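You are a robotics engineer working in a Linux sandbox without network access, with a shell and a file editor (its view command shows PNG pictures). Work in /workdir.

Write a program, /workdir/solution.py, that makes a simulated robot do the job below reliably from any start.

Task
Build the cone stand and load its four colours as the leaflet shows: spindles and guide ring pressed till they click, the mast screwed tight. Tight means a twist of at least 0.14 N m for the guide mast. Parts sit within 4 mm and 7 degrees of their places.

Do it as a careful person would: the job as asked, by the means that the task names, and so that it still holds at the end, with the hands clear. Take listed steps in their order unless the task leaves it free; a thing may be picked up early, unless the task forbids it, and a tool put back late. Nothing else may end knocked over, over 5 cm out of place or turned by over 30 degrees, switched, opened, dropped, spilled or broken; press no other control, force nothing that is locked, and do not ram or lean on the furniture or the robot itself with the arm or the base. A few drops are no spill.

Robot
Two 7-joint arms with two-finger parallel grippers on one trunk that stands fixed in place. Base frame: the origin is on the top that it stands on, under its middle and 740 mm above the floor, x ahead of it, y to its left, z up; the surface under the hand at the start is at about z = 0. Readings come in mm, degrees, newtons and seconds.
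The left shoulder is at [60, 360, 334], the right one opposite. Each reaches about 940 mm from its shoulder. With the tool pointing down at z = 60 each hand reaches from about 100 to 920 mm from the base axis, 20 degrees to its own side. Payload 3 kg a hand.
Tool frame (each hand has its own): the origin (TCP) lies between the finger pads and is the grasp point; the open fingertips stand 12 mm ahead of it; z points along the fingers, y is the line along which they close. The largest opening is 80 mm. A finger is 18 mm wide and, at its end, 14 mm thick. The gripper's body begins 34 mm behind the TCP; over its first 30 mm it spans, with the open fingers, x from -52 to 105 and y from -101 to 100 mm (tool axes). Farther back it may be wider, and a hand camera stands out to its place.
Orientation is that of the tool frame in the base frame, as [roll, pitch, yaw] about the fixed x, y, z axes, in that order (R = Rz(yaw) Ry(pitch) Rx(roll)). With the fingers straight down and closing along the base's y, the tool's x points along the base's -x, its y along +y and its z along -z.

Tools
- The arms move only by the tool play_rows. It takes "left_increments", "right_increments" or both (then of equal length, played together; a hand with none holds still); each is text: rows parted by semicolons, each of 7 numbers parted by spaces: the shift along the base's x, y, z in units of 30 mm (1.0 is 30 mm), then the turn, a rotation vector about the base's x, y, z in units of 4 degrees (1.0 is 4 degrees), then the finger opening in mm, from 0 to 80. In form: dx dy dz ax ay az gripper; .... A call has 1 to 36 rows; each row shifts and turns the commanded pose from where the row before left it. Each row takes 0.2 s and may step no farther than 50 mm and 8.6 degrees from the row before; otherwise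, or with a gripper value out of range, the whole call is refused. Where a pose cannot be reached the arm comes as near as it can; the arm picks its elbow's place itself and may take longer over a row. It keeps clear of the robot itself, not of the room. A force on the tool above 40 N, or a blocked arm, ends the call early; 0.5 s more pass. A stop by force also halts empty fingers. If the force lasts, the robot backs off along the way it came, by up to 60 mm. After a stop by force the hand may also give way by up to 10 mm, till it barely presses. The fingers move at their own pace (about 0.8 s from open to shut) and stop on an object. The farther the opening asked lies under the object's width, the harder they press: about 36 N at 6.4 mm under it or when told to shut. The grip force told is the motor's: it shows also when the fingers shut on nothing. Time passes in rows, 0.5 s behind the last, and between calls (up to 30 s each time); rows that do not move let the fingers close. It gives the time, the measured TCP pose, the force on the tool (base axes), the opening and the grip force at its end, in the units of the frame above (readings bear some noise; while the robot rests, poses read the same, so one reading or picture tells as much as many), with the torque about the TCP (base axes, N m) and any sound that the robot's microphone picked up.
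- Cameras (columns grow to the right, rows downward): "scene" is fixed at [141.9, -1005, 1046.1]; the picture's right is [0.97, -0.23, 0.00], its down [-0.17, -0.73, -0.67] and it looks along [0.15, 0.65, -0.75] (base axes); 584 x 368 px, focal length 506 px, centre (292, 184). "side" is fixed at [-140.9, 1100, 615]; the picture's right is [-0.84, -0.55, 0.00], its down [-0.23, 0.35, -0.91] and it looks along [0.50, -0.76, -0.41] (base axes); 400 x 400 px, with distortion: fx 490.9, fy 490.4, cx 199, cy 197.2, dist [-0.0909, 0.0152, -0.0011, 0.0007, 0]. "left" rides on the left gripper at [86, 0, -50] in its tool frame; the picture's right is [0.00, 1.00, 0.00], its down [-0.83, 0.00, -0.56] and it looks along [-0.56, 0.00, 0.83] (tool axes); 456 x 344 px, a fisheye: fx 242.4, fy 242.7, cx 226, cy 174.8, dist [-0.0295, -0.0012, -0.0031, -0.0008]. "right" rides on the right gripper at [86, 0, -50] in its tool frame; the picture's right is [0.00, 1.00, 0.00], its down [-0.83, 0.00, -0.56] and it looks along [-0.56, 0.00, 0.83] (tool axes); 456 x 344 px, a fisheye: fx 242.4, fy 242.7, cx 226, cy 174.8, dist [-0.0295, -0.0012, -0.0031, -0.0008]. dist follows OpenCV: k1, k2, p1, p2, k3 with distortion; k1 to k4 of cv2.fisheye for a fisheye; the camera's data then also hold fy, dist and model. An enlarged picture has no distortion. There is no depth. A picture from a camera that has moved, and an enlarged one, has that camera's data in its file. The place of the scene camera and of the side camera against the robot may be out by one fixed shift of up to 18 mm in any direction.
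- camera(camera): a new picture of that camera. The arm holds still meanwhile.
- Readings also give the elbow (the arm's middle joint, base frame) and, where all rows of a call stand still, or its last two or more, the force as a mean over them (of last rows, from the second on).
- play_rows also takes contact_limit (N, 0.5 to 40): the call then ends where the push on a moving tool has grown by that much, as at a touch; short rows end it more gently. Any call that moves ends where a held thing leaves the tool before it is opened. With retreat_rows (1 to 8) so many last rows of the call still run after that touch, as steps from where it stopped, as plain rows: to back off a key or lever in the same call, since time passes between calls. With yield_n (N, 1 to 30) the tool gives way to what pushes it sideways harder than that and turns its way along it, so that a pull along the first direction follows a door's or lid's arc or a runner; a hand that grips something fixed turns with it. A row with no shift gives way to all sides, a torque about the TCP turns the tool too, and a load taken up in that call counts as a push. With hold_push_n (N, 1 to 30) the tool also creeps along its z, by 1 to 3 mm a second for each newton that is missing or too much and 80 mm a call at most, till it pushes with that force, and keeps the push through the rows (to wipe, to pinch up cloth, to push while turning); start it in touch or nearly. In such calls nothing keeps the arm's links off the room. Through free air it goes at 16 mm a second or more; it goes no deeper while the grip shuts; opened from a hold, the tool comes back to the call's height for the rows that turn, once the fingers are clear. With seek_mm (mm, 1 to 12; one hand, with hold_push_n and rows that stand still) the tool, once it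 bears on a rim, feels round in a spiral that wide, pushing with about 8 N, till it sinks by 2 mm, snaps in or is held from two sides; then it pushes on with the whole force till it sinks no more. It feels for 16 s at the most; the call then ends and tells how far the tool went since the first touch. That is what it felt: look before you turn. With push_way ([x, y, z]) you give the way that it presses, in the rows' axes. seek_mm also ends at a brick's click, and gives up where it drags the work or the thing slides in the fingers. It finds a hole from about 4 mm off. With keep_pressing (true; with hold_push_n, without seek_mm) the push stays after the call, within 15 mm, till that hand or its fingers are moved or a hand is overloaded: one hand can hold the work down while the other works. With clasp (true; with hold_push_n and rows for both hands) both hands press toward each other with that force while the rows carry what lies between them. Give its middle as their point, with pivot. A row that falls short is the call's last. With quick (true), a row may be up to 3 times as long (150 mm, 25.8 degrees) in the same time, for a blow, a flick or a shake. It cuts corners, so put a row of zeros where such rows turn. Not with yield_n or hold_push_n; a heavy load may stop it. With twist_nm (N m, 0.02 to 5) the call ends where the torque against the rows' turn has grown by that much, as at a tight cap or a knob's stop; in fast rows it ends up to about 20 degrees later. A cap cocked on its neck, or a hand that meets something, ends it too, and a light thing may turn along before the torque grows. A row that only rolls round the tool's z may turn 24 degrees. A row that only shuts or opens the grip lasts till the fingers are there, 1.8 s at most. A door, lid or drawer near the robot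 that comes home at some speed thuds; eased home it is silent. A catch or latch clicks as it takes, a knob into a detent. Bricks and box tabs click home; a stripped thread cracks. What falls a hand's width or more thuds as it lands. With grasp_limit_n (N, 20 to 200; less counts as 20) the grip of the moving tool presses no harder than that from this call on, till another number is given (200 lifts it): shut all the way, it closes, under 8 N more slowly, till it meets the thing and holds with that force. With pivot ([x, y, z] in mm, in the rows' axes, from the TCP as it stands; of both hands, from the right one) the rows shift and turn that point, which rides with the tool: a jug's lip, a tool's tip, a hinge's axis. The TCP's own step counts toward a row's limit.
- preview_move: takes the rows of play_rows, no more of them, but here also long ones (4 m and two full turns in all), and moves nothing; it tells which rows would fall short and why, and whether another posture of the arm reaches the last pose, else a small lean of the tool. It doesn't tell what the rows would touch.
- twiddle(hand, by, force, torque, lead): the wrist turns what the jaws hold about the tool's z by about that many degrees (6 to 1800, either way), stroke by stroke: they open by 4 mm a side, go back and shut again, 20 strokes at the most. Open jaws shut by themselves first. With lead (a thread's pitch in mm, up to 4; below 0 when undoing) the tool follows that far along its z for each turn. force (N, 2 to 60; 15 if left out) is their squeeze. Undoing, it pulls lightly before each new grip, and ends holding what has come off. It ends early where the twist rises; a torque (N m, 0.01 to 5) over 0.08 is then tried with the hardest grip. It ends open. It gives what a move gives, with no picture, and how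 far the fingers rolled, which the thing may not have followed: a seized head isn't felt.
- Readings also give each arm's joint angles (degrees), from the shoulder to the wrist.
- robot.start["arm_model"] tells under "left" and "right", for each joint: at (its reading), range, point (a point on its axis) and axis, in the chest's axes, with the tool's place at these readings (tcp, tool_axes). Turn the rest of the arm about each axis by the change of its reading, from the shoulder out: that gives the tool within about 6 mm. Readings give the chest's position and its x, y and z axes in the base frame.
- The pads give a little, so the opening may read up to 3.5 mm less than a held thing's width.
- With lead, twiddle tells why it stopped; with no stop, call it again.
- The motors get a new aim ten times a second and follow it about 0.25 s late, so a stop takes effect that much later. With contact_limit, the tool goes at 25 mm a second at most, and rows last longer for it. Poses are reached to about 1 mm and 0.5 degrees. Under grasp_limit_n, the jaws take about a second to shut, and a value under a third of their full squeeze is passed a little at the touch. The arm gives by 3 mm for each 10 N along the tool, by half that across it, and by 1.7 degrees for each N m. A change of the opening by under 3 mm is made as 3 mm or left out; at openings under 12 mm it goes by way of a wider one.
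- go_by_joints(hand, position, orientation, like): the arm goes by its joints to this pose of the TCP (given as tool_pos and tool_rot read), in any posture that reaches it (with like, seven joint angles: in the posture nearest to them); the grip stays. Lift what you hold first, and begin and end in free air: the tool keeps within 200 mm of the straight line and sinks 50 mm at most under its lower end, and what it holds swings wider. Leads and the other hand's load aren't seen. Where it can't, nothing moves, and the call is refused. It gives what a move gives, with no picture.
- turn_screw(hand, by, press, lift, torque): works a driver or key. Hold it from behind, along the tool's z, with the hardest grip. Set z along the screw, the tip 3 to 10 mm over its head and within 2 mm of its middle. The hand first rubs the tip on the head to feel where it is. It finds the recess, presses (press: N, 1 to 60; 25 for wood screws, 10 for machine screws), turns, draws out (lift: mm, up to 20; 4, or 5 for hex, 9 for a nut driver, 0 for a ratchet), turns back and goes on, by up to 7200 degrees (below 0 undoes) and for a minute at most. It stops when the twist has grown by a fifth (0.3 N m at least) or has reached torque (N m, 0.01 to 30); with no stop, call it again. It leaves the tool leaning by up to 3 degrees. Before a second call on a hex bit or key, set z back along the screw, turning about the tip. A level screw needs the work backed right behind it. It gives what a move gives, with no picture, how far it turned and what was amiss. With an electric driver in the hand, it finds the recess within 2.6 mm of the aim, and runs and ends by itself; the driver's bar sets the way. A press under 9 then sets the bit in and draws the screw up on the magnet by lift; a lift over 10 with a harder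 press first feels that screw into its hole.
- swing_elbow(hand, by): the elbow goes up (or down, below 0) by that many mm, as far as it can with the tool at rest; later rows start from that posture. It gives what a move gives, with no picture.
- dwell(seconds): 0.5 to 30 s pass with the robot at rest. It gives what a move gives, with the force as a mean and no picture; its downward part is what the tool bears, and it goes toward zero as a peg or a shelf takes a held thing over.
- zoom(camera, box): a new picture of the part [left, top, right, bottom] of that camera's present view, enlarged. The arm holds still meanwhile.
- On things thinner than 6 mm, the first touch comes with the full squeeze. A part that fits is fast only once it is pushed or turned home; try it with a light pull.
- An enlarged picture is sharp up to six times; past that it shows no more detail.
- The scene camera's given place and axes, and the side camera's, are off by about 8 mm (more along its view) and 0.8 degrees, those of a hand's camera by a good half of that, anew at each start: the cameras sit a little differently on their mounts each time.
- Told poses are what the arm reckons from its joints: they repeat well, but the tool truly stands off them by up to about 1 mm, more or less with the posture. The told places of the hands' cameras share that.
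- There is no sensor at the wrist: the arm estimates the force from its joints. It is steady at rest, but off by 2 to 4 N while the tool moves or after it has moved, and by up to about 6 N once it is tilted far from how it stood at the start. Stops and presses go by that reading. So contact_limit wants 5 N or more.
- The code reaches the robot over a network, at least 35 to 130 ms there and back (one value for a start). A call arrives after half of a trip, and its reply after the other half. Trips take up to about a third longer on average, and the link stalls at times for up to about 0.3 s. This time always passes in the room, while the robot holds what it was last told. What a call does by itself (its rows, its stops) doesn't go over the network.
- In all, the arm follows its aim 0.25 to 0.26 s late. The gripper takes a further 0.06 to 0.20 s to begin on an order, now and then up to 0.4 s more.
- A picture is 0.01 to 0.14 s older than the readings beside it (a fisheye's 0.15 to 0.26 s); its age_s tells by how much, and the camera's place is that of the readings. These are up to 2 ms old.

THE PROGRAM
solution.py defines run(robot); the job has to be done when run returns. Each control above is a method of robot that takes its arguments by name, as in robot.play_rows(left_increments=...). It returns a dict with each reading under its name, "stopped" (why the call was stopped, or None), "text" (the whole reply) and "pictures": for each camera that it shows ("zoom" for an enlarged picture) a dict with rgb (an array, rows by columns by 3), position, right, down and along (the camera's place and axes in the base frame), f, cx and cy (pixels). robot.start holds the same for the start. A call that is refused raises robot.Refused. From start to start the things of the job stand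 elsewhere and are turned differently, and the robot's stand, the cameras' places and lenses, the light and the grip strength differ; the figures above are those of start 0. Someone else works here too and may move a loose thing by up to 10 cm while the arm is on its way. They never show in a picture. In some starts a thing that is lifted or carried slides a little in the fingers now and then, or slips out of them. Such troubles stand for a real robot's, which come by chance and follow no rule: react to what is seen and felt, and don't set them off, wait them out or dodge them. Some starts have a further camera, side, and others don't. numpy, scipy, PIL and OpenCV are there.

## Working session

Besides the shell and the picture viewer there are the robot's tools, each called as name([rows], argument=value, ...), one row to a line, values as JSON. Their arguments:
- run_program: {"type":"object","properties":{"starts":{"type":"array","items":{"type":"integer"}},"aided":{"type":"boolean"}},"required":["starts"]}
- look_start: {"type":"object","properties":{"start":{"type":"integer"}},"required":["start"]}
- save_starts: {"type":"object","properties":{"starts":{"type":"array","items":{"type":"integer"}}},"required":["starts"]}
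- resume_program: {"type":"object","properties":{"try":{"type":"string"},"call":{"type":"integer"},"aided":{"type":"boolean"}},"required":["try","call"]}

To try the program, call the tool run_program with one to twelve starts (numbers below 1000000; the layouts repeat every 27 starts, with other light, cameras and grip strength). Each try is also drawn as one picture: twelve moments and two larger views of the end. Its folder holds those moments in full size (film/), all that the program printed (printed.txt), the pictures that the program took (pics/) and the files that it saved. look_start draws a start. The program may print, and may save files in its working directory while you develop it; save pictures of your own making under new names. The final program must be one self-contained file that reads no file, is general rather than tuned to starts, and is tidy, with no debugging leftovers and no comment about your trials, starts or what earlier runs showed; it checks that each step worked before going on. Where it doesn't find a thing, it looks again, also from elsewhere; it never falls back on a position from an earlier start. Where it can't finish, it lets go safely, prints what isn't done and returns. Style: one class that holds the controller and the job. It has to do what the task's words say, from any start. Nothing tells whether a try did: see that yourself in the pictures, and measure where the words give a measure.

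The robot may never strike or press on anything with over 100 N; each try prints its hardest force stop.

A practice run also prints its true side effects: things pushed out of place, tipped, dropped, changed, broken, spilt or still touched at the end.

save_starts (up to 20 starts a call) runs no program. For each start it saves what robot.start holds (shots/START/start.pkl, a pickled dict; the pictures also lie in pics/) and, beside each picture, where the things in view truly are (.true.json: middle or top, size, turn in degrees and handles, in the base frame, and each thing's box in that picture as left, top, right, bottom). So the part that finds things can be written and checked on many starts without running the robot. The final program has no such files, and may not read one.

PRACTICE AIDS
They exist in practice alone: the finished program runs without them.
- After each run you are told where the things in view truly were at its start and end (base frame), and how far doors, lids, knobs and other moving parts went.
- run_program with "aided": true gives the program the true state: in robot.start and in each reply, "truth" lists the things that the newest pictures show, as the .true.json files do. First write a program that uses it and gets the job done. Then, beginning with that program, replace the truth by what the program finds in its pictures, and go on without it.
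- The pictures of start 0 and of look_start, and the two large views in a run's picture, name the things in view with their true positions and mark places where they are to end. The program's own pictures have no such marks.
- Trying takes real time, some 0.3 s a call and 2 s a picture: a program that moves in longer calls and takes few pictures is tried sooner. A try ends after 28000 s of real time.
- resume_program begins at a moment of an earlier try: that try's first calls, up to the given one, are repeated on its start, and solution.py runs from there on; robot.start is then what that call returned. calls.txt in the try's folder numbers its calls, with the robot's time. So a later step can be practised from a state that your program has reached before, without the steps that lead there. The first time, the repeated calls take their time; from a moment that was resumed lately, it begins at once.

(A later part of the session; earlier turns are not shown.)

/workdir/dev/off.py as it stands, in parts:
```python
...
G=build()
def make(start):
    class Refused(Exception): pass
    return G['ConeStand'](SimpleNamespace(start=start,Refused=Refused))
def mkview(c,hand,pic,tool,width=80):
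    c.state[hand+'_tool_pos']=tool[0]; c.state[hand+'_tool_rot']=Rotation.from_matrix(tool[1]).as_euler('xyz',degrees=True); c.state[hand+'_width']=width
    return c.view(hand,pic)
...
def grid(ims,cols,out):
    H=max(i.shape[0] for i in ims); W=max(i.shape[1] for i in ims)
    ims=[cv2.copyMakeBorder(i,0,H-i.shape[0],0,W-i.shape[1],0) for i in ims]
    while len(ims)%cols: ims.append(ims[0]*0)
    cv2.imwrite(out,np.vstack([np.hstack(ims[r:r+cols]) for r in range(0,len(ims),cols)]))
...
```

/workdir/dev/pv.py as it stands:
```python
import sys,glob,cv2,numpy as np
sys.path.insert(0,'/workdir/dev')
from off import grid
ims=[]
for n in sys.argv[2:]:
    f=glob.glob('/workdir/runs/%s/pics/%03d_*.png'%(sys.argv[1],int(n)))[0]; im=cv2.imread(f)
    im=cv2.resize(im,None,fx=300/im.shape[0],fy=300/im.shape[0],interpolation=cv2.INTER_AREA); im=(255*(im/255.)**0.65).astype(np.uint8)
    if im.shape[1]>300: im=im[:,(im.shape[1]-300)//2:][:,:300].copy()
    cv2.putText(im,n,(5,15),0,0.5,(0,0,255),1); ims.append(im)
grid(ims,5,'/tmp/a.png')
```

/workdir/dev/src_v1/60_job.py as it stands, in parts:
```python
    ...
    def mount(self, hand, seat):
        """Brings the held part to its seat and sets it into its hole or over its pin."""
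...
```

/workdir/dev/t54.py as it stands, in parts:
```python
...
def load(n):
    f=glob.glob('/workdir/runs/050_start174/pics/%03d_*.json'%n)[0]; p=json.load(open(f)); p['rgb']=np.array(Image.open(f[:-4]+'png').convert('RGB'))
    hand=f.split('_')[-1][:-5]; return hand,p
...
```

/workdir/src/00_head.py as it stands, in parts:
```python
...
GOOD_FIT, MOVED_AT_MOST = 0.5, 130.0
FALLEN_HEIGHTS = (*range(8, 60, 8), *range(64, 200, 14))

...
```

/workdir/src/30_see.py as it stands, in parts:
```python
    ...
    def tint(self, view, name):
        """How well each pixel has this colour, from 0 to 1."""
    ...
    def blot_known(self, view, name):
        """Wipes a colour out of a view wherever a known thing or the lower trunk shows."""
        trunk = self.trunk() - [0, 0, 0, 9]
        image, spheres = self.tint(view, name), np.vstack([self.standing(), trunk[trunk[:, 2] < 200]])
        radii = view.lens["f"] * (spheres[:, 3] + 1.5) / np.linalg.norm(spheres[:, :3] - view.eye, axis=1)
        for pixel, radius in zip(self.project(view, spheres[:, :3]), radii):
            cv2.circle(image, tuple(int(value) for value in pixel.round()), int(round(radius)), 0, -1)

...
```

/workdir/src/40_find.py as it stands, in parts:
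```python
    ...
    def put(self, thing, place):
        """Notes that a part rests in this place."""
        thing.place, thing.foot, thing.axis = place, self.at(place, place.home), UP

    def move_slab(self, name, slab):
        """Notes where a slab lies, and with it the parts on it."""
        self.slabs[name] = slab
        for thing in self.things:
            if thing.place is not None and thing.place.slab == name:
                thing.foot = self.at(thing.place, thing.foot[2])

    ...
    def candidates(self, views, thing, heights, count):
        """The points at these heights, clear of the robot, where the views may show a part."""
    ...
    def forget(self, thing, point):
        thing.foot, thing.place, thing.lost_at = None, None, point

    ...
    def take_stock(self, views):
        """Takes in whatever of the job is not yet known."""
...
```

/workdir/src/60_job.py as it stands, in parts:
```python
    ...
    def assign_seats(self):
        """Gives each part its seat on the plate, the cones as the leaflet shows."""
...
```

```bash
cd /workdir; cat src/30_see.py; cat dev/off.py
```

```text
    # ------------------------------------------------------------------ pictures

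    def look(self, hand, point=None, radius=None):
        """A view from a hand's camera: all that it sees, or enlarged round a point."""
        if not self.settled:
            self.call("dwell", seconds=0.7)
        if point is None:
            return self.view(hand, self.call("camera", camera=hand)["pictures"][hand])
        arm, (place, turn) = self.arms[hand], self.measured(hand)
        whole = SimpleNamespace(lens=arm.lens, eye=place + turn @ arm.mount[0], axes=turn @ arm.mount[1])
        half = max(38.0, arm.lens["f"] * np.arctan(radius / np.linalg.norm(point - whole.eye)))
        size = np.array(arm.lens["rgb"].shape[1::-1])
        half = min(half, size.min() / 2)
        middle = np.clip(self.project(whole, point), half, size - half)
        box = [int(value) for value in (*(middle - half), *(middle + half))]
        return self.view(hand, self.call("zoom", camera=hand, box=box)["pictures"]["zoom"])

    def view(self, hand, picture):
        arm, rgb = self.arms[hand], picture["rgb"].astype(np.float32)
        if arm.white is None:
            pixels = rgb[20:220, 80:-80].reshape(-1, 3)
            arm.white = np.median(pixels[pixels.sum(1) > np.median(pixels.sum(1))], axis=0)
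        colour = cv2.GaussianBlur(rgb, (0, 0), 0.8) / arm.white
        if picture.get("model") == "fisheye":
            arm.exposure = np.clip(np.percentile(colour[10:250, 50:-50].min(2), 82), 0.7, 1.5)
        view = SimpleNamespace(hand=hand, lens=picture, tool=self.measured(hand), opening=self.state[hand + "_width"],
                               hsv=cv2.cvtColor(colour / np.float32(arm.exposure), cv2.COLOR_RGB2HSV),
                               tone=np.log(rgb + 15), slopes={}, tints={})
        view.eye, view.axes = self.camera_place(view, arm.camera_error)
        return view

    @staticmethod
    def camera_place(view, error):
        """The camera's place and axes, put right by its error (shift, turn) in the tool frame."""
        lens, turn = view.lens, view.tool[1]
        axes = np.array([lens["right"], lens["down"], lens["along"]]).T
        return (np.array(lens["position"]) + turn @ error[:3],
                Rotation.from_rotvec(turn @ error[3:], degrees=True).as_matrix() @ axes)

    @staticmethod
    def project(view, points):
        lens, local = view.lens, (points - view.eye) @ view.axes
        if lens.get("model") == "fisheye":
            aside = np.maximum(np.linalg.norm(local[..., :2], axis=-1), 1e-9)
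            angle = np.minimum(np.arctan2(aside, local[..., 2]), 1.5)
            scale = angle * np.polyval([*lens["dist"][::-1], 1], angle ** 2) / aside
        else:
            scale = 1 / np.maximum(local[..., 2], 1e-3)
        return local[..., :2] * scale[..., None] * [lens["f"], lens.get("fy", lens["f"])] + [lens["cx"], lens["cy"]]

    @staticmethod
    def sample(image, pixels):
        parts = np.array_split(np.clip(pixels, -1e4, 1e4).astype(np.float32), len(pixels) // 30000 + 1)
        return np.concatenate([cv2.remap(image, part[..., 0], part[..., 1], cv2.INTER_LINEAR) for part in parts])

    def tint(self, view, name):
        """How well each pixel has this colour, from 0 to 1."""
        if name not in view.tints:
            middle, slack, saturations, brightnesses = TINTS[name]
            hue, saturation, brightness = cv2.split(view.hsv)
            view.tints[name] = np.float32(np.interp(np.abs(self.wrap(hue - middle)), (slack / 2, slack), (1, 0))
                                          * np.interp(saturation, saturations, (0, 1, 1, 0))
                                          * np.interp(brightness, brightnesses, (0, 1, 1, 0)))
        return view.tints[name]

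    def tint_at(self, view, name, points):
        """The mean of a colour over those of the points that are in sight."""
        values = self.sample(self.tint(view, name), self.project(view, points)[None])[0]
        seen = self.in_sight(view, points)
        return float(values[seen].mean()) if seen.any() else 0.0

    def in_sight(self, view, points):
        """Which points lie in the picture, with no finger before them."""
        pixels, (place, turn) = self.project(view, points), view.tool
        seen = np.all((pixels > 3) & (pixels < np.array(view.tone.shape[1::-1]) - 4), axis=-1)
        eye = (view.eye - place) @ turn
        rays = (points - view.eye) @ turn
        rays = np.where(np.abs(rays) < 1e-9, 1e-9, rays)
        for low, high in self.hand_boxes(view.opening)[[0, -4, -3, -2, -1]]:
            first, second = (low - eye) / rays, (high - eye) / rays
            enters, leaves = np.minimum(first, second).max(-1), np.maximum(first, second).min(-1)
            seen &= ~((enters < leaves) & (enters > 0) & (enters < 1))
        return seen

    def shown(self, view, edges, without=()):
        """Those edge points that are in sight, with no known thing before them."""
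        spheres, held = self.standing(without), self.arms[view.hand].held
        if held is not None and not self.among(held.thing, without):
            spheres = np.vstack([spheres, self.placed(held.thing.kind, *self.carried(held, *view.tool))])
        rays, offsets = edges[:, :3] - view.eye, spheres[:, :3] - view.eye
        lengths = (rays ** 2).sum(1)[:, None]
        share = rays @ offsets.T / lengths
        hidden = ((offsets ** 2).sum(1) - share ** 2 * lengths < spheres[:, 3] ** 2) & (share > 0) & (share < 0.98)
        return edges[self.in_sight(view, edges[:, :3]) & ~hidden.any(1)]

    def blot_known(self, view, name):
        """Wipes a colour out of a view wherever a known thing or the lower trunk shows."""
        trunk = self.trunk() - [0, 0, 0, 9]
        image, spheres = self.tint(view, name), np.vstack([self.standing(), trunk[trunk[:, 2] < 200]])
        radii = view.lens["f"] * (spheres[:, 3] + 1.5) / np.linalg.norm(spheres[:, :3] - view.eye, axis=1)
        for pixel, radius in zip(self.project(view, spheres[:, :3]), radii):
            cv2.circle(image, tuple(int(value) for value in pixel.round()), int(round(radius)), 0, -1)

    def spots(self, views, tint, heights, half, yaws=(0,), count=4):
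        """The best places (x, y, yaw, z) for a level patch of a colour that all the views show.

        The patch is a disc of this radius, or a rectangle of these half sides.
        """
        step = 2.0
        reach = int(np.linalg.norm(half) / step + 8)
        patch = step * (np.indices((2 * reach + 1, 2 * reach + 1)).transpose(1, 2, 0) - reach)
        kernels = []
        for yaw in yaws:
            outside = (np.linalg.norm(patch, axis=-1) - half if np.isscalar(half)
                       else (np.abs(patch @ self.yawed(yaw)[:2, :2]) - half).max(-1))
            inner, band = outside <= 0, (outside > 3) & (outside < 14)
            kernels.append(inner / inner.sum() - 0.8 * band / band.sum())
        xs, ys = np.meshgrid(*(np.arange(low, high, step) for low, high in TABLE), indexing="ij")
        best, where = np.zeros(xs.shape, np.float32), np.zeros((*xs.shape, 2))
        for height in heights:
            level, chart = np.dstack([xs, ys, np.full(xs.shape, height)]), np.ones(xs.shape, np.float32)
            for view in views:
                chart = np.minimum(chart, self.sample(self.tint(view, tint), self.project(view, level)))
            for view in views:
                chart[chart > 0] *= self.in_sight(view, level[chart > 0])
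            for yaw, kernel in zip(yaws, kernels):
                score = cv2.filter2D(chart, -1, kernel)
                where[score > best] = yaw, height
                best = np.maximum(best, score)
        found = []
        while len(found) < count and best.max() > 0.08:
            i, j = np.unravel_index(best.argmax(), best.shape)
            found.append(np.array([xs[i, j], ys[i, j], *where[i, j]]))
            cv2.circle(best, (int(j), int(i)), int(max(1.4 * np.min(half), 20) / step), 0, -1)
        return found

    def rim_spots(self, views, heights, count):
        """The best places (x, y, yaw, z) for the rims of a level pad, whose grey alone is too like a shadow."""
        rims = np.vstack([self.circle(np.zeros(3), radius, points) for radius, points in ((28, 22), (9, 8))])
        points = np.stack(np.meshgrid(*(np.arange(low, high, 4.0) for low, high in TABLE), heights), -1).reshape(-1, 3)
        for view in views:
            points = points[np.linalg.norm((points - view.eye)[:, :2], axis=1) < 1.5 * (view.eye - points)[:, 2]]
            points = points[self.in_sight(view, points)]
            if len(points):
                face = self.project(view, points[:, None] + 0.65 * rims[:22:4, :3])
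                points = points[self.sample(self.tint(view, "felt"), face).mean(1) > 0.35]
        scores = np.ones(len(points))
        for view in views if len(points) else ():
            blur = 1.8 * view.lens["f"] / view.eye[2]
            scores *= self.edge_strength(view, points[:, None] + rims[:, :3], rims[:, 3:], blur).mean(1)
        found = []
        while len(found) < count and scores.max(initial=0) > 0.2 ** len(views):
            best = points[scores.argmax()]
            found.append(np.array([*best[:2], 0, best[2]]))
            scores[np.linalg.norm((points - best)[:, :2], axis=1) < 25] = 0
        return found

    # ------------------------------------------------------------------ fitting edges

    def edge_strength(self, view, points, directions, blur):
        """How clearly the picture has an edge along each direction at each point, from 0 to 1."""
        blur = round(1.2 * 1.4 ** max(0, round(np.log(blur / 1.2) / np.log(1.4))), 2)
        if blur not in view.slopes:
            soft = cv2.GaussianBlur(view.tone, (0, 0), blur) * (0.31 * np.hypot(blur, 1.0))
            view.slopes[blur] = cv2.Sobel(soft, -1, 1, 0), cv2.Sobel(soft, -1, 0, 1)
        pixels = self.project(view, points)
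        along = self.unit(self.project(view, points + 0.1 * directions) - pixels)
        across_x, across_y = (self.sample(slope, pixels) for slope in view.slopes[blur])
        cos, sin = along[..., :1], along[..., 1:]
        strength = np.maximum(np.linalg.norm(across_y * cos - across_x * sin, axis=-1)
                              - np.linalg.norm(across_x * cos + across_y * sin, axis=-1), 0)
        return strength / (strength + 0.1)

    def match(self, sights, pivot, freedoms, reluctance=0.0):
        """Moves model edges onto the pictures'. Each sight is a view with its edges (point, direction).

        Each freedom is the largest shift and turn about the pivot that is tried, as six numbers. With reluctance,
        a larger move has to fit the better. Returns the shift, the turn and how well the edges fit, from 0 to 1.
        """
        sights = [(view, edges) for view, edges in sights if len(edges) >= 8]
        if not sights:
            return np.zeros(3), np.eye(3), 0.0
        freedoms, size = np.array(freedoms, float), len(freedoms)

        def moved(edges, amounts):
            twists = amounts @ freedoms
            turns = Rotation.from_rotvec(twists[:, 3:], degrees=True).as_matrix().transpose(0, 2, 1)
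            return pivot + twists[:, None, :3] + (edges[:, :3] - pivot) @ turns, edges[:, 3:] @ turns

        def scores(amounts, blur):
            strengths = np.hstack([self.edge_strength(view, *moved(edges, amounts), blur) for view, edges in sights])
            return strengths.mean(1) - reluctance * (amounts ** 2).sum(1)

        def sways(view, edges):
            pixels = self.project(view, edges[:, :3])
            across = self.unit(self.project(view, edges[:, :3] + 0.1 * edges[:, 3:]) - pixels)[:, ::-1] * [1, -1]
            return ((self.project(view, moved(edges, 0.01 * np.eye(size))[0]) - pixels) * across).sum(-1) * 100

        sway = np.hstack([sways(*sight) for sight in sights])
        spans = np.maximum(np.sqrt((sway ** 2).mean(1)), 1.0)
        coarse = 1.2
        while np.prod(2 * np.ceil(spans / coarse) + 1) > 3400:
            coarse *= 1.05
        grid = np.array(list(itertools.product(*(np.linspace(-1, 1, 2 * int(np.ceil(span / coarse)) + 1)
                                                 for span in spans))))
        values, vectors = np.linalg.eigh(sway @ sway.T / sway.shape[1])
        around = np.array([one for one in itertools.product((0, -1, 1), repeat=size) if np.count_nonzero(one) < 3])
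        around = around @ (vectors / np.sqrt(values + 4)).T
        ranking, best = scores(grid, 0.9 * coarse), (-1.0, None)
        for _ in range(4):
            amounts, step = grid[ranking.argmax()], coarse / 1.5
            ranking[np.abs((grid - amounts) * spans).max(1) < 2.5 * coarse] = -1
            while step > 0.12:
                trials = np.clip(amounts + step * around, -1, 1)
                results = scores(trials, max(1.2, step))
                amounts = trials[results.argmax()]
                step *= 0.5 if results.argmax() == 0 else 0.93
            best = max(best, (results.max(), amounts), key=lambda entry: entry[0])
        twist = best[1] @ freedoms
        return twist[:3], Rotation.from_rotvec(twist[3:], degrees=True).as_matrix(), float(best[0])

    @staticmethod
    def level_freedoms(shift, turn=0.0, lift=0.0):
        rows = [[shift, 0, 0, 0, 0, 0], [0, shift, 0, 0, 0, 0], [0, 0, lift, 0, 0, 0], [0, 0, 0, 0, 0, turn]]
        return [row for row in rows if any(row)]

    def line(self, start, end, count):
        """Edge points (point, direction) on a line."""
        start, end = np.asarray(start, float), np.asarray(end, float)
        shares = (np.arange(count)[:, None] + 0.5) / count
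        return np.c_[start + shares * (end - start), np.tile(self.unit(end - start), (count, 1))]

    @staticmethod
    def circle(middle, radius, count):
        """Edge points on a level circle."""
        angles = 2 * np.pi * np.arange(count) / count
        cos, sin, zero = np.cos(angles), np.sin(angles), np.zeros(count)
        return np.c_[middle + radius * np.c_[cos, sin, zero], -sin, cos, zero]

    def slab_edges(self, name, slab, eye=None):
        """The top edges and the empty holes of the plate or the block, and its lower edges that face an eye."""
        shape = SLABS[name]
        edges = [self.circle(self.on(slab, hole, shape["top"]), HOLE_RADIUS, 16) for hole in self.empty_holes(name)]
        corners = np.array([[1, 1], [-1, 1], [-1, -1], [1, -1]]) * shape["half"]
        for first, second in zip(corners, np.roll(corners, -1, axis=0)):
            count = int(np.linalg.norm(second - first) / 8)
            middle = self.on(slab, (first + second) / 2, 0)
            faces_eye = eye is not None and (eye - middle)[:2] @ (middle - slab)[:2] > 0
            edges += [self.line(self.on(slab, first, z), self.on(slab, second, z), count)
                      for z in ((shape["top"], 0) if faces_eye else (shape["top"],))]
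        return np.vstack(edges)

    @staticmethod
    def radius(kind, height):
        radii, heights = np.array(PARTS[kind]["outline"], float).T
        return np.interp(height, heights, radii, left=0, right=0)

    @staticmethod
    def middle(kind, foot, axis):
        return foot + PARTS[kind]["outline"][-1][1] / 2 * axis

    def part_edges(self, kind, foot, axis, eye):
        """The rims and flanks of a round part that show from the eye."""
        part, frame = PARTS[kind], self.frame_along(axis)
        outline, local = np.array(part["outline"], float), (eye - foot) @ frame
        edges = [self.circle(z * UP, radius, int(12 + 1.4 * radius)) for radius, z in part["rims"]]
        for (r0, z0), (r1, z1) in zip(outline, outline[1:]):
            share = (r0 + (r1 - r0) * (local[2] - z0) / max(z1 - z0, 1e-9)) / np.linalg.norm(local[:2])
            if z1 - z0 > 4 and abs(share) < 1:
                for angle in np.arctan2(local[1], local[0]) + np.array([1, -1]) * np.arccos(share):
                    out = np.array([np.cos(angle), np.sin(angle), 0])
                    count = int(np.clip((z1 - z0) / 2.5, 2, 20))
                    edges.append(self.line(r0 * out + z0 * UP, r1 * out + z1 * UP, count))
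        if kind == "ring":
            wire = self.circle(HOOP_HEIGHT * UP, HOOP_RADIUS, 72)
            aside = np.c_[HOOP_WIRE * self.unit(np.cross(wire[:, 3:], wire[:, :3] - local)), np.zeros((len(wire), 3))]
            edges += [wire + aside, wire - aside]
        edges = np.vstack(edges)
        rays = edges[:, None, :3] + np.geomspace(1, 190, 45)[:, None] * self.unit(local - edges[:, :3])[:, None]
        edges = edges[~np.any(np.linalg.norm(rays[..., :2], axis=2) < self.radius(kind, rays[..., 2]) - 0.25, axis=1)]
        return np.c_[foot + edges[:, :3] @ frame.T, edges[:, 3:] @ frame.T]

    def fit_part(self, views, thing, foot, axis, freedoms, pivot=None, least_shown=0.4, reluctance=0.0, seen_above=-99):
        """The foot and axis of a part near a guess, and how well its edges fit. A gripped pad is an oval."""
        pivot = foot if pivot is None else pivot
        for scale in (1.0, 0.25):
            sights, count = [], 0
            for view in views:
                edges = self.part_edges(thing.kind, foot, axis, view.eye)
                if thing.kind == "pad" and self.holder(thing):
                    closing, squash = view.tool[1][:, 1], 1 - view.opening / (2 * self.radius("pad", 0))
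                    edges[:, :3] -= squash * np.outer((edges[:, :3] - foot) @ closing, closing)
                tops = self.slab_tops(edges[:, :3])
                edges = edges[edges[:, 2] > np.where(tops, np.maximum(tops - 0.5, seen_above), seen_above)]
                sights.append((view, self.shown(view, edges, [thing])))
                count += len(edges)
            shift, turn, score = self.match(sights, pivot, scale * np.array(freedoms, float), reluctance * scale)
            foot, axis, pivot = pivot + shift + turn @ (foot - pivot), turn @ axis, pivot + shift
        return foot, axis, score * min(1.0, sum(len(edges) for _, edges in sights) / max(count, 1) / least_shown)

    def fit_slab(self, view, name, slab, shift, turn):
        """The place of the plate or the block near a guess, and how well its edges fit."""
        edges = self.slab_edges(name, slab, view.eye)
        shown = self.shown(view, edges)
        moved, turned, score = self.match([(view, shown)], self.on(slab, (0, 0), 0), self.level_freedoms(shift, turn))
        return slab + [*moved[:2], self.bearing(turned[:, 0])], score * min(1.0, len(shown) / len(edges) / 0.25)

    def fit_hole(self, view, middle, shift):
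        """The middle of a hole near a guess, and how well its rim fits."""
        rim = self.shown(view, self.circle(middle, HOLE_RADIUS, 32))
        moved, _, score = self.match([(view, rim)], middle, self.level_freedoms(shift))
        return middle + moved, score * min(1.0, len(rim) / 16)

import sys,pickle,glob,numpy as np,cv2,time
from types import SimpleNamespace
from scipy.spatial.transform import Rotation
def build():
    src=''.join(open(f).read() for f in sorted(glob.glob('/workdir/src/*.py')))
    G={'__name__':'sol'}; exec(compile(src,'sol','exec'),G); return G
G=build()
def make(start):
    class Refused(Exception): pass
    return G['ConeStand'](SimpleNamespace(start=start,Refused=Refused))
def mkview(c,hand,pic,tool,width=80):
    c.state[hand+'_tool_pos']=tool[0]; c.state[hand+'_tool_rot']=Rotation.from_matrix(tool[1]).as_euler('xyz',degrees=True); c.state[hand+'_width']=width
    return c.view(hand,pic)
def draw(c,v,edges,k=1.0,im=None,col=(0,255,0)):
    if im is None:
        im=cv2.resize(np.ascontiguousarray(v.lens['rgb'][:,:,::-1]),None,fx=k,fy=k,interpolation=cv2.INTER_CUBIC); im=(255*(im/255.)**0.65).astype(np.uint8)
    for u in c.project(v,edges[:,:3]):
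        if np.abs(u).max()<2000: cv2.circle(im,tuple(((u+.5)*k*16-8).astype(int)),12,col,-1,cv2.LINE_AA,4)
    return im
def grid(ims,cols,out):
    H=max(i.shape[0] for i in ims); W=max(i.shape[1] for i in ims)
    ims=[cv2.copyMakeBorder(i,0,H-i.shape[0],0,W-i.shape[1],0) for i in ims]
    while len(ims)%cols: ims.append(ims[0]*0)
    cv2.imwrite(out,np.vstack([np.hstack(ims[r:r+cols]) for r in range(0,len(ims),cols)]))
UP=np.array([0,0,1.])
def loadrun(r):
    r=sorted(glob.glob('/workdir/runs/%s*'%r))[0]
    d=pickle.load(open(r+'/data.pkl','rb')); return d
def upgrade(c,s):
    """old snapshots -> new API"""
    slabs={'table':np.zeros(3),'plate':s['plate'],'block':s['block'],'sheet':s['sheet']}; c.slabs=slabs
    for i,t in enumerate(s['things']):
        P=G['PARTS'][t.kind]; t.tried=[]; t.lost_at=None
        t.goal=c.new_place('plate',tuple(map(float,t.seat)) if t.seat is not None else (G['CORNERS'][(i-1)%4] if t.kind not in('mast','ring') else (0.,0.)),P['entry'],P['home'])
        t.place=t.goal if t.seat is not None else (c.slot(t.kind,(float(t.slot),0.)) if t.slot is not None else None)
    s['slabs']=slabs
def restore(d,e,c=None):
    import copy
    c=c or make(d['start']); s=copy.deepcopy(e['snap']); h=e['hand']
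    if 'slabs' not in s: upgrade(c,s)
    c.things,c.slabs=s['things'],s['slabs']
    for a in c.arms.values(): a.held=None
    for k,j in e.get('joints',{}).items(): c.state[k+'_joint angles']=j; c.arms[k].facing=e['facing'][k]
    c.arms[h].held=s['held']; c.arms[h].camera_error=s['err']; c.arms[h].white=s['white']; c.arms[h].exposure=s.get('exposure',1.0)
    return c,mkview(c,h,e['pic'],e['tool'],e['width'])
def at(d,n): return [e for e in d['views'] if e['n']==n][0]
np.set_printoptions(precision=2,suppress=True,linewidth=160)
```

```bash
cd /workdir; python3 dev/pv.py 060_start183 104 128 137 277 285 345 346 351 358 380 387 394 406 414 422 428 480 484 485 497
```

```text
(no output)
```

View /tmp/a.png

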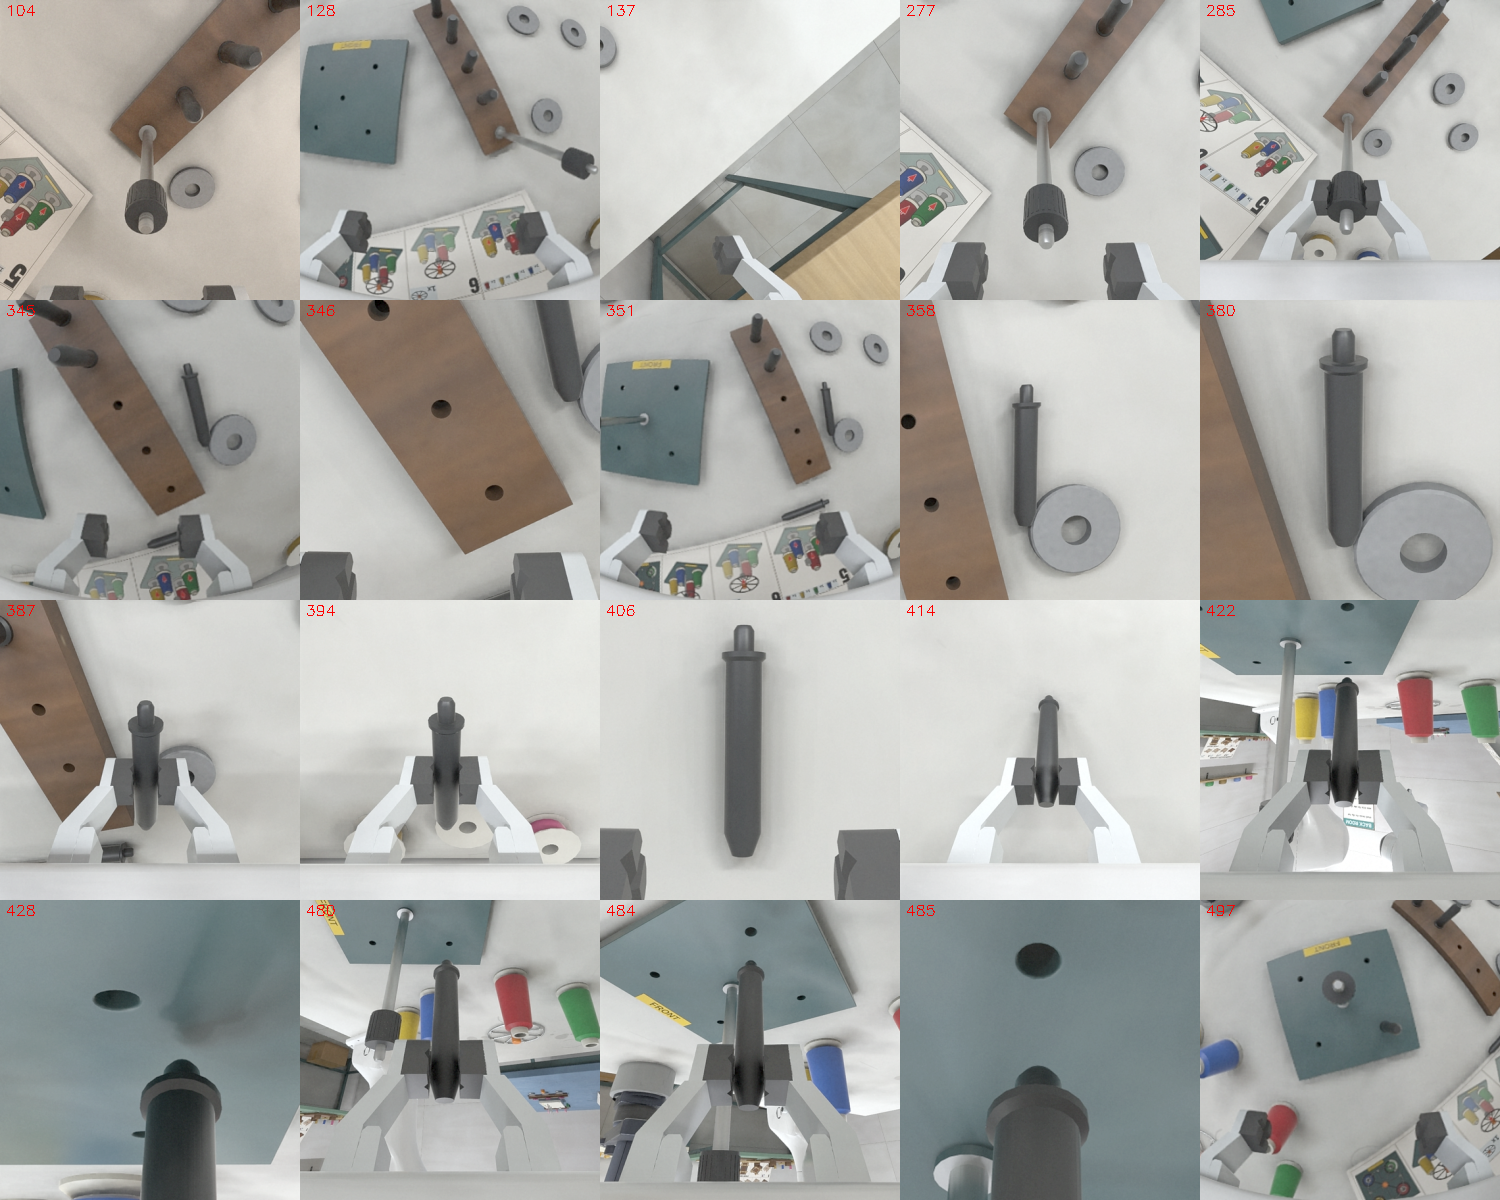

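```bash
cd /workdir; python3 dev/pv.py 060_start183 103 104 276 277 285 291 292 293 312 313 328 332 345 532 533 543 554 555 560 567; python3 - <<'E'
import cv2,glob,numpy as np
ims=[cv2.imread(f)[130:330,120:440] for f in sorted(glob.glob('/workdir/runs/060_start183/film/*.png'))[2:8]]
ims=[cv2.resize(i,None,fx=1.5,fy=1.5,interpolation=cv2.INTER_CUBIC) for i in ims]
cv2.imwrite('/tmp/b.png',np.vstack([np.hstack(ims[:3]),np.hstack(ims[3:])]))
E
sed -n 84,108p runs/060_start183/calls.txt | tr '\n' ';'; echo; sed -n 228,300p runs/060_start183/calls.txt | tr '\n' ';'
```

```text
84 174.6 s play_rows;85 175.9 s play_rows;86 177.2 s dwell;87 178.9 s play_rows;88 180.5 s dwell;89 183.3 s play_rows;90 184.6 s play_rows;91 189.4 s play_rows;92 190.8 s go_by_joints;93 194.9 s play_rows;94 196.7 s go_by_joints;95 201.1 s go_by_joints;96 205.3 s go_by_joints;97 210.6 s play_rows;98 212.6 s go_by_joints;99 214.0 s play_rows;100 215.0 s play_rows;101 216.3 s dwell;102 216.3 s camera;103 218.4 s play_rows;104 219.6 s dwell;105 219.7 s camera;106 224.9 s play_rows;107 226.3 s go_by_joints;108 227.2 s play_rows;
228 523.2 s zoom;229 524.2 s play_rows;230 526.0 s play_rows;231 527.0 s play_rows;232 528.3 s dwell;233 528.3 s zoom;234 543.9 s play_rows;235 546.7 s play_rows;236 548.0 s dwell;237 548.0 s camera;238 548.4 s zoom;239 550.3 s play_rows;240 552.9 s play_rows;241 554.1 s play_rows;242 555.4 s dwell;243 557.2 s play_rows;244 558.5 s dwell;245 558.6 s zoom;246 561.2 s play_rows;247 562.6 s play_rows;248 566.6 s play_rows;249 568.4 s play_rows;250 569.6 s dwell;251 569.7 s camera;252 570.9 s zoom;253 571.6 s zoom;254 572.7 s play_rows;255 574.3 s play_rows;256 575.0 s play_rows;257 577.0 s play_rows;258 578.3 s play_rows;259 579.6 s play_rows;260 581.4 s play_rows;261 584.9 s play_rows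;262 591.0 s play_rows;263 593.2 s go_by_joints;264 597.6 s go_by_joints;265 601.8 s go_by_joints;266 608.0 s play_rows;267 610.3 s go_by_joints;268 611.7 s play_rows;269 613.0 s dwell;270 613.0 s camera;271 614.3 s zoom;272 615.6 s play_rows;273 618.4 s play_rows;274 619.7 s play_rows;275 621.0 s dwell;276 649.3 s twiddle;277 712.6 s twiddle;278 714.0 s play_rows;279 746.3 s twiddle;280 747.5 s play_rows;281 749.2 s play_rows;282 750.5 s dwell;283 750.6 s zoom;284 757.8 s play_rows;285 759.2 s play_rows;286 760.5 s dwell;287 760.5 s camera;288 769.3 s play_rows;289 771.1 s play_rows;290 775.7 s play_rows;291 779.9 s play_rows;292 781.9 s go_by_joints;293 786.2 s go_by_joints;294 790.4 s go_by_joints;295 795.4 s play_rows;296 797.3 s go_by_joints;297 799.1 s play_rows;298 800.4 s dwell;299 800.4 s camera;300 802.1 s zoom;
```

View /tmp/a.png

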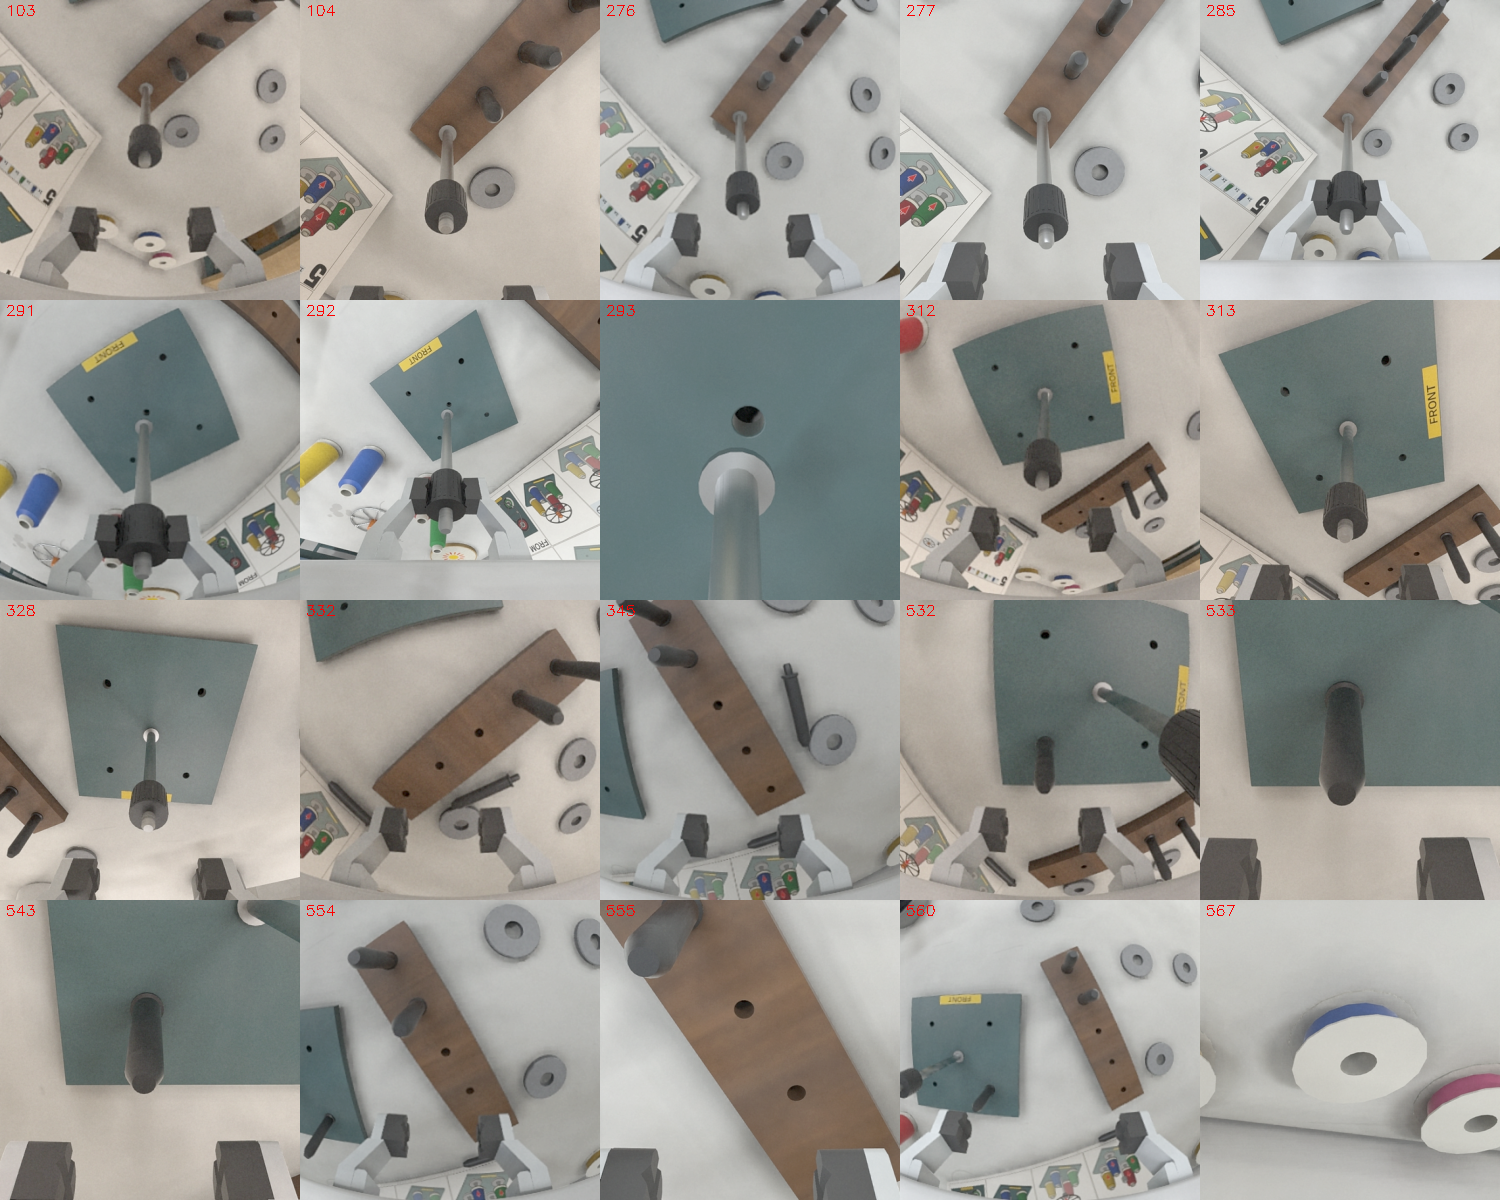

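View /tmp/b.png

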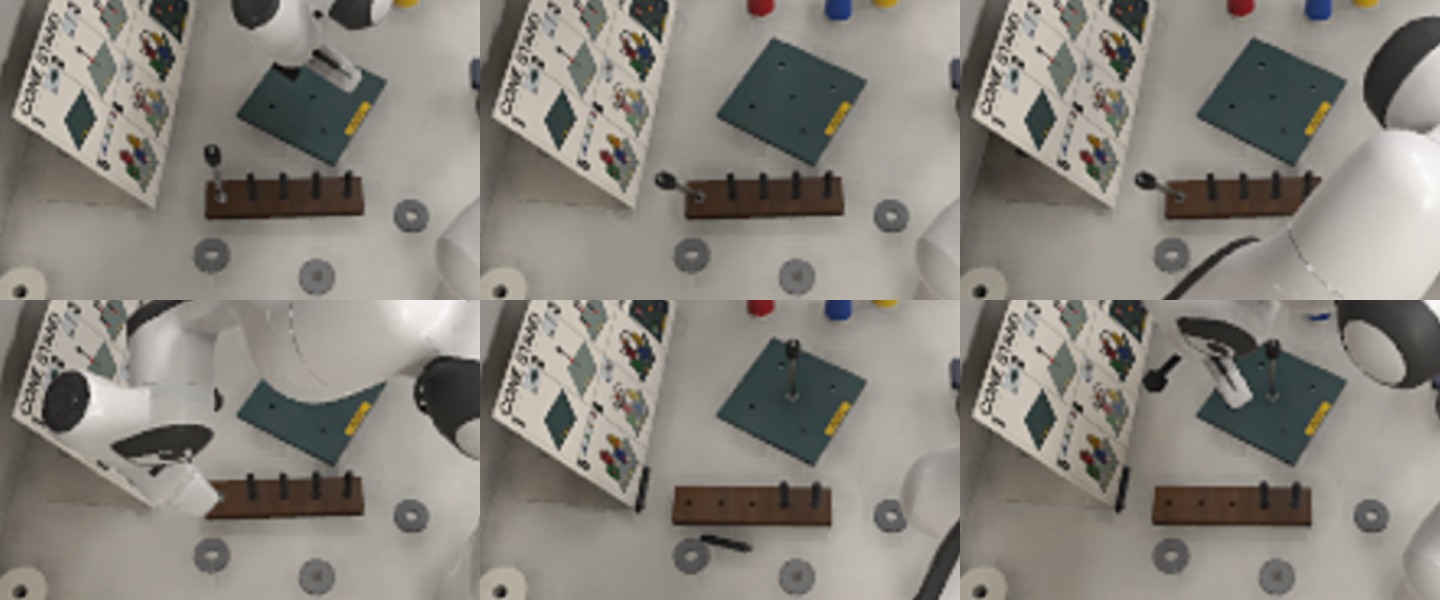

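save_starts(starts=[183])

```text
shots/183: start.pkl, pics/000_scene.true.json, pics/000_right.true.json, pics/000_left.true.json, pics/000_side.true.json
```

```bash
cd /workdir; ls dev; cat runs/060_start183/pics/560_left.json; echo; cat runs/060_start183/pics/009_zoom.json; echo; python3 dev/pv.py 060_start183 560 563 609 613 637 641 667 670 674 677 713 716 751 755 790 793 808 813 834 837
```

```text
a.png
am.py
b.png
cand_036.py
cand_044.py
cand_050.py
cand_060.py
col.py
col2.py
collect_body.py
cramp.py
drop.py
ed.py
exp1.py
exp_base.py
exp_base2.py
exp_body.py
exp_hook.py
exp_pad.py
exp_pad2.py
exp_top.py
force_drag.py
geo.py
good_029.py
good_033.py
hooks.py
kin.py
lg.sh
lib0.py
m0.png
m1.png
m2.png
mk.sh
mont.py
off.py
pins_only.py
pv.py
reach.py
res.py
src_033
src_036
src_044
src_050
src_v1
sv.py
t1.py
t10.py
t11.py
t12.py
t13.py
t14.py
t15.py
t16.py
t17.py
t18.py
t19.py
t2.py
t20.py
t21.py
t22.py
t23.py
t24.py
t25.py
t26.py
t27.py
t28.py
t29.py
t3.py
t30.py
t31.py
t32.py
t33.py
t34.py
t35.py
t36.py
t37.py
t38.py
t39.py
t4.py
t40.py
t41.py
t42.py
t43.py
t44.py
t45.py
t46.py
t47.py
t48.py
t49.py
t5.py
t50.py
t51.py
t52.py
t53.py
t54.py
t55.py
t56.py
t57.py
t58.py
t6.py
t7.py
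t8.py
t9.py
tab.py
tr.py
{"position": [332.2, 152.3, 310.4], "right": [0.4151, 0.9098, -0.0023], "down": [0.8974, -0.4091, 0.1649], "along": [0.149, -0.0706, -0.9863], "f": 242.4, "cx": 226.0, "cy": 174.8, "fy": 242.7, "dist": [-0.0295, -0.0012, -0.0031, -0.0008], "model": "fisheye", "age_s": 0.176}
{"position": [315.6, -239.3, 416.9], "right": [0.0022, 1.0, 0.0007], "down": [0.9682, -0.0023, 0.2501], "along": [0.2501, 0.0002, -0.9682], "f": 1071.5, "cx": -49.3, "cy": -225.9, "age_s": 0.244}
```

View /tmp/a.png

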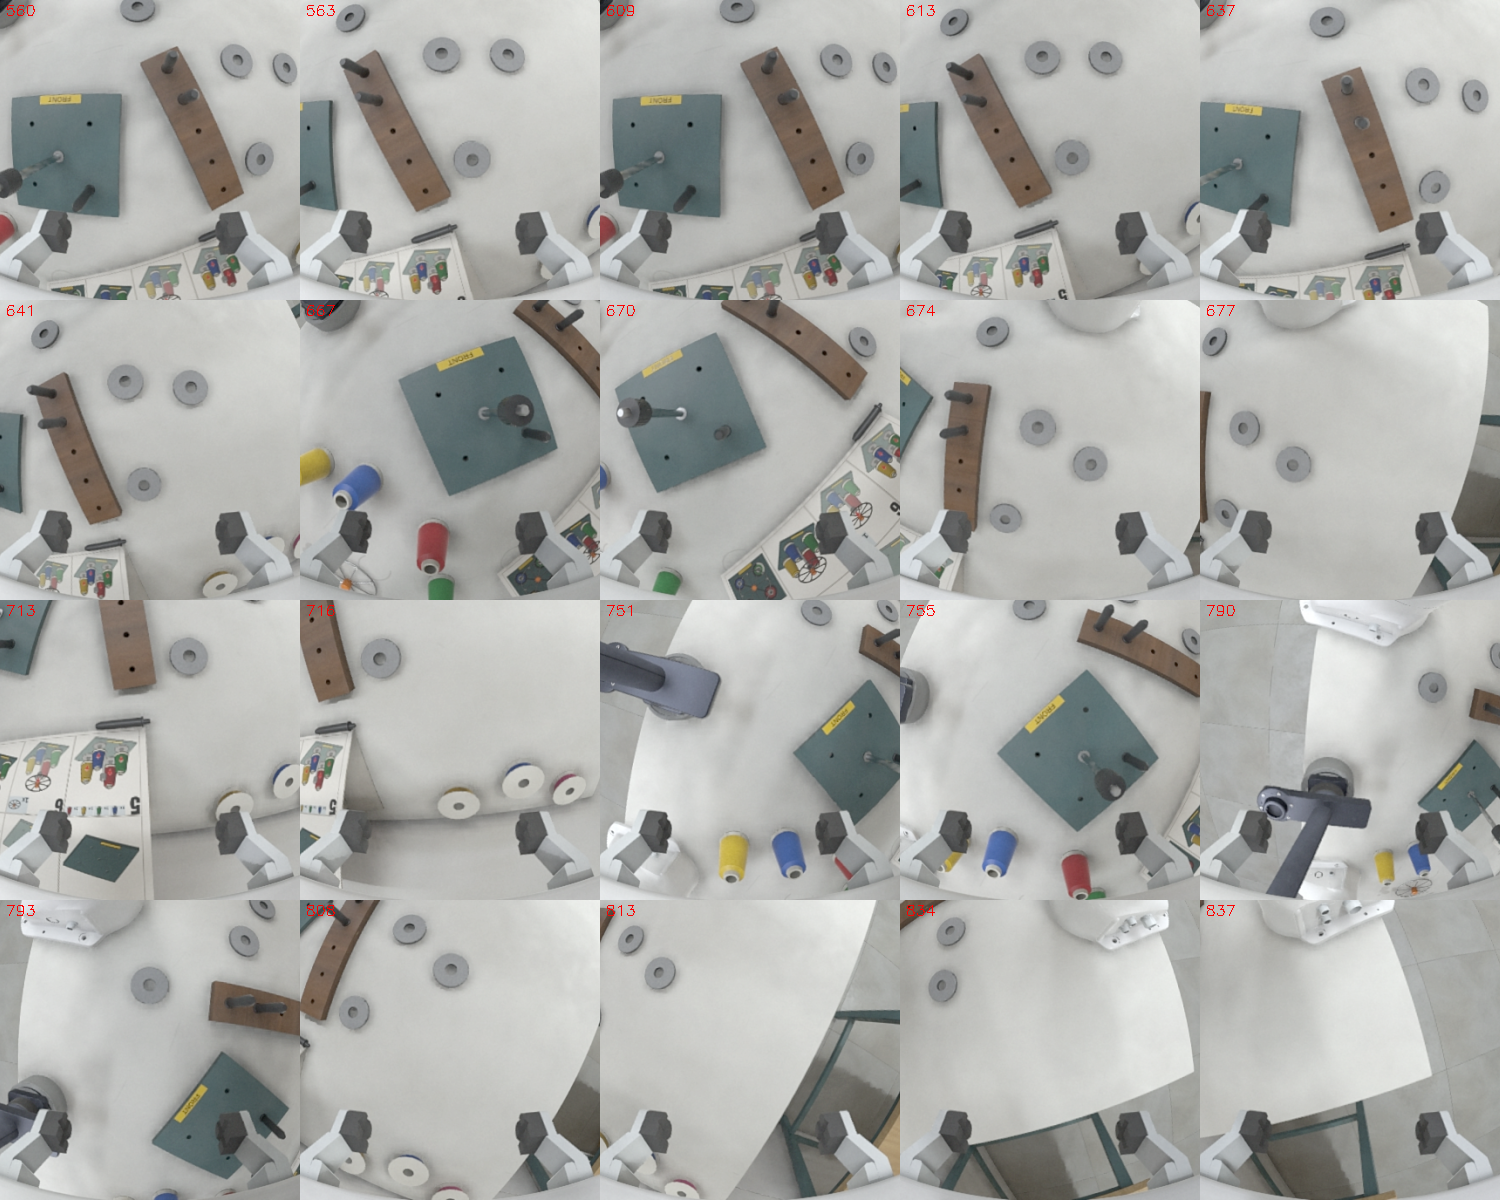

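```bash
cd /workdir; cat > dev/rp.py <<'E'
import sys,json,glob,pickle,numpy as np,cv2
sys.path.insert(0,'/workdir/dev')
from off import *
def pic(run,n):
    f=glob.glob('/workdir/runs/%s/pics/%03d_*.png'%(run,n))[0]
    p=json.load(open(f[:-4]+'.json')); p['rgb']=cv2.imread(f)[:,:,::-1].copy(); return p
def rview(c,run,n,hand,width=80):
    p=pic(run,n); a=c.arms[hand]; V=np.array([p['right'],p['down'],p['along']]).T
    turn=Rotation.from_matrix(V@a.mount[1].T).as_matrix(); place=np.array(p['position'])-turn@a.mount[0]
    return mkview(c,hand,p,(place,turn),width)
E
cat > dev/t60.py <<'E'
from rp import *
R='060_start183'
c=make(pickle.load(open('/workdir/shots/183/start.pkl','rb')))
vs=[rview(c,R,7,'right'),rview(c,R,8,'left')]
c.look=lambda h,p=None,r=None: rview(c,R,9,h)
c.take_stock(vs); c.assign_seats(); print(c.slabs,c.colour_plan)
c.slabs['block']=np.array([381,214,4.]) 
c.move_slab('block',c.slabs['block']+0)
c.put(c.things[0],c.things[0].goal); c.put(c.things[1],c.things[1].goal)
for t in c.things[:5]: print(t.name,t.foot)
sp=[t for t in c.things[2:5]]
t=max(sp,key=lambda t:t.foot[0]); c.forget(t,t.foot)
ims=[]
for a,b in ((560,563),(637,641),(713,716)):
    views=[rview(c,R,a,'left'),rview(c,R,b,'left')]
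    for v in views: c.blot_known(v,t.tint); ims.append(cv2.addWeighted(v.lens['rgb'][:,:,::-1].copy(),0.6,np.dstack([0*c.tint(v,'black'),255*c.tint(v,'black'),0*c.tint(v,'black')]).astype(np.uint8),0.8,0))
    print(a,b,c.candidates(views,t,G['FALLEN_HEIGHTS'],8))
grid(ims,3,'/tmp/a.png')
E
cd dev; python3 t60.py
```

```text
{'table': array([0., 0., 0.]), 'plate': array([325.96,   4.01, -27.18]), 'block': array([354.72, 193.06,   4.26]), 'sheet': array([553.79,  12.16,  -2.24])} ['red', 'yellow', 'green', 'blue']
guide mast [325.96   4.01   4.  ]
spindle [393.28  25.66   5.  ]
spindle [381. 214.  10.]
spindle [331.12 210.51  10.  ]
spindle [281.24 207.02  10.  ]
560 563 [array([700., 480.,   8.]), array([140., 192.,   8.]), array([156., 208.,   8.]), array([172., 224.,   8.]), array([688., 520.,   8.]), array([704., 504.,   8.]), array([720., 488.,   8.]), array([722., 518.,   8.])]
637 641 [array([318., 112.,   8.]), array([248., 676.,  32.]), array([248., 654.,  32.]), array([140., 228.,   8.]), array([156., 212.,   8.]), array([172., 196.,   8.]), array([336., 102.,   8.]), array([298., 120.,   8.])]
713 716 [array([400.,  74.,   8.]), array([382.,  84.,   8.]), array([420.,  64.,   8.]), array([794., 264.,   8.]), array([438.,  54.,   8.]), array([768., 264.,  32.]), array([364.,  94.,   8.]), array([794., 242.,   8.])]
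```

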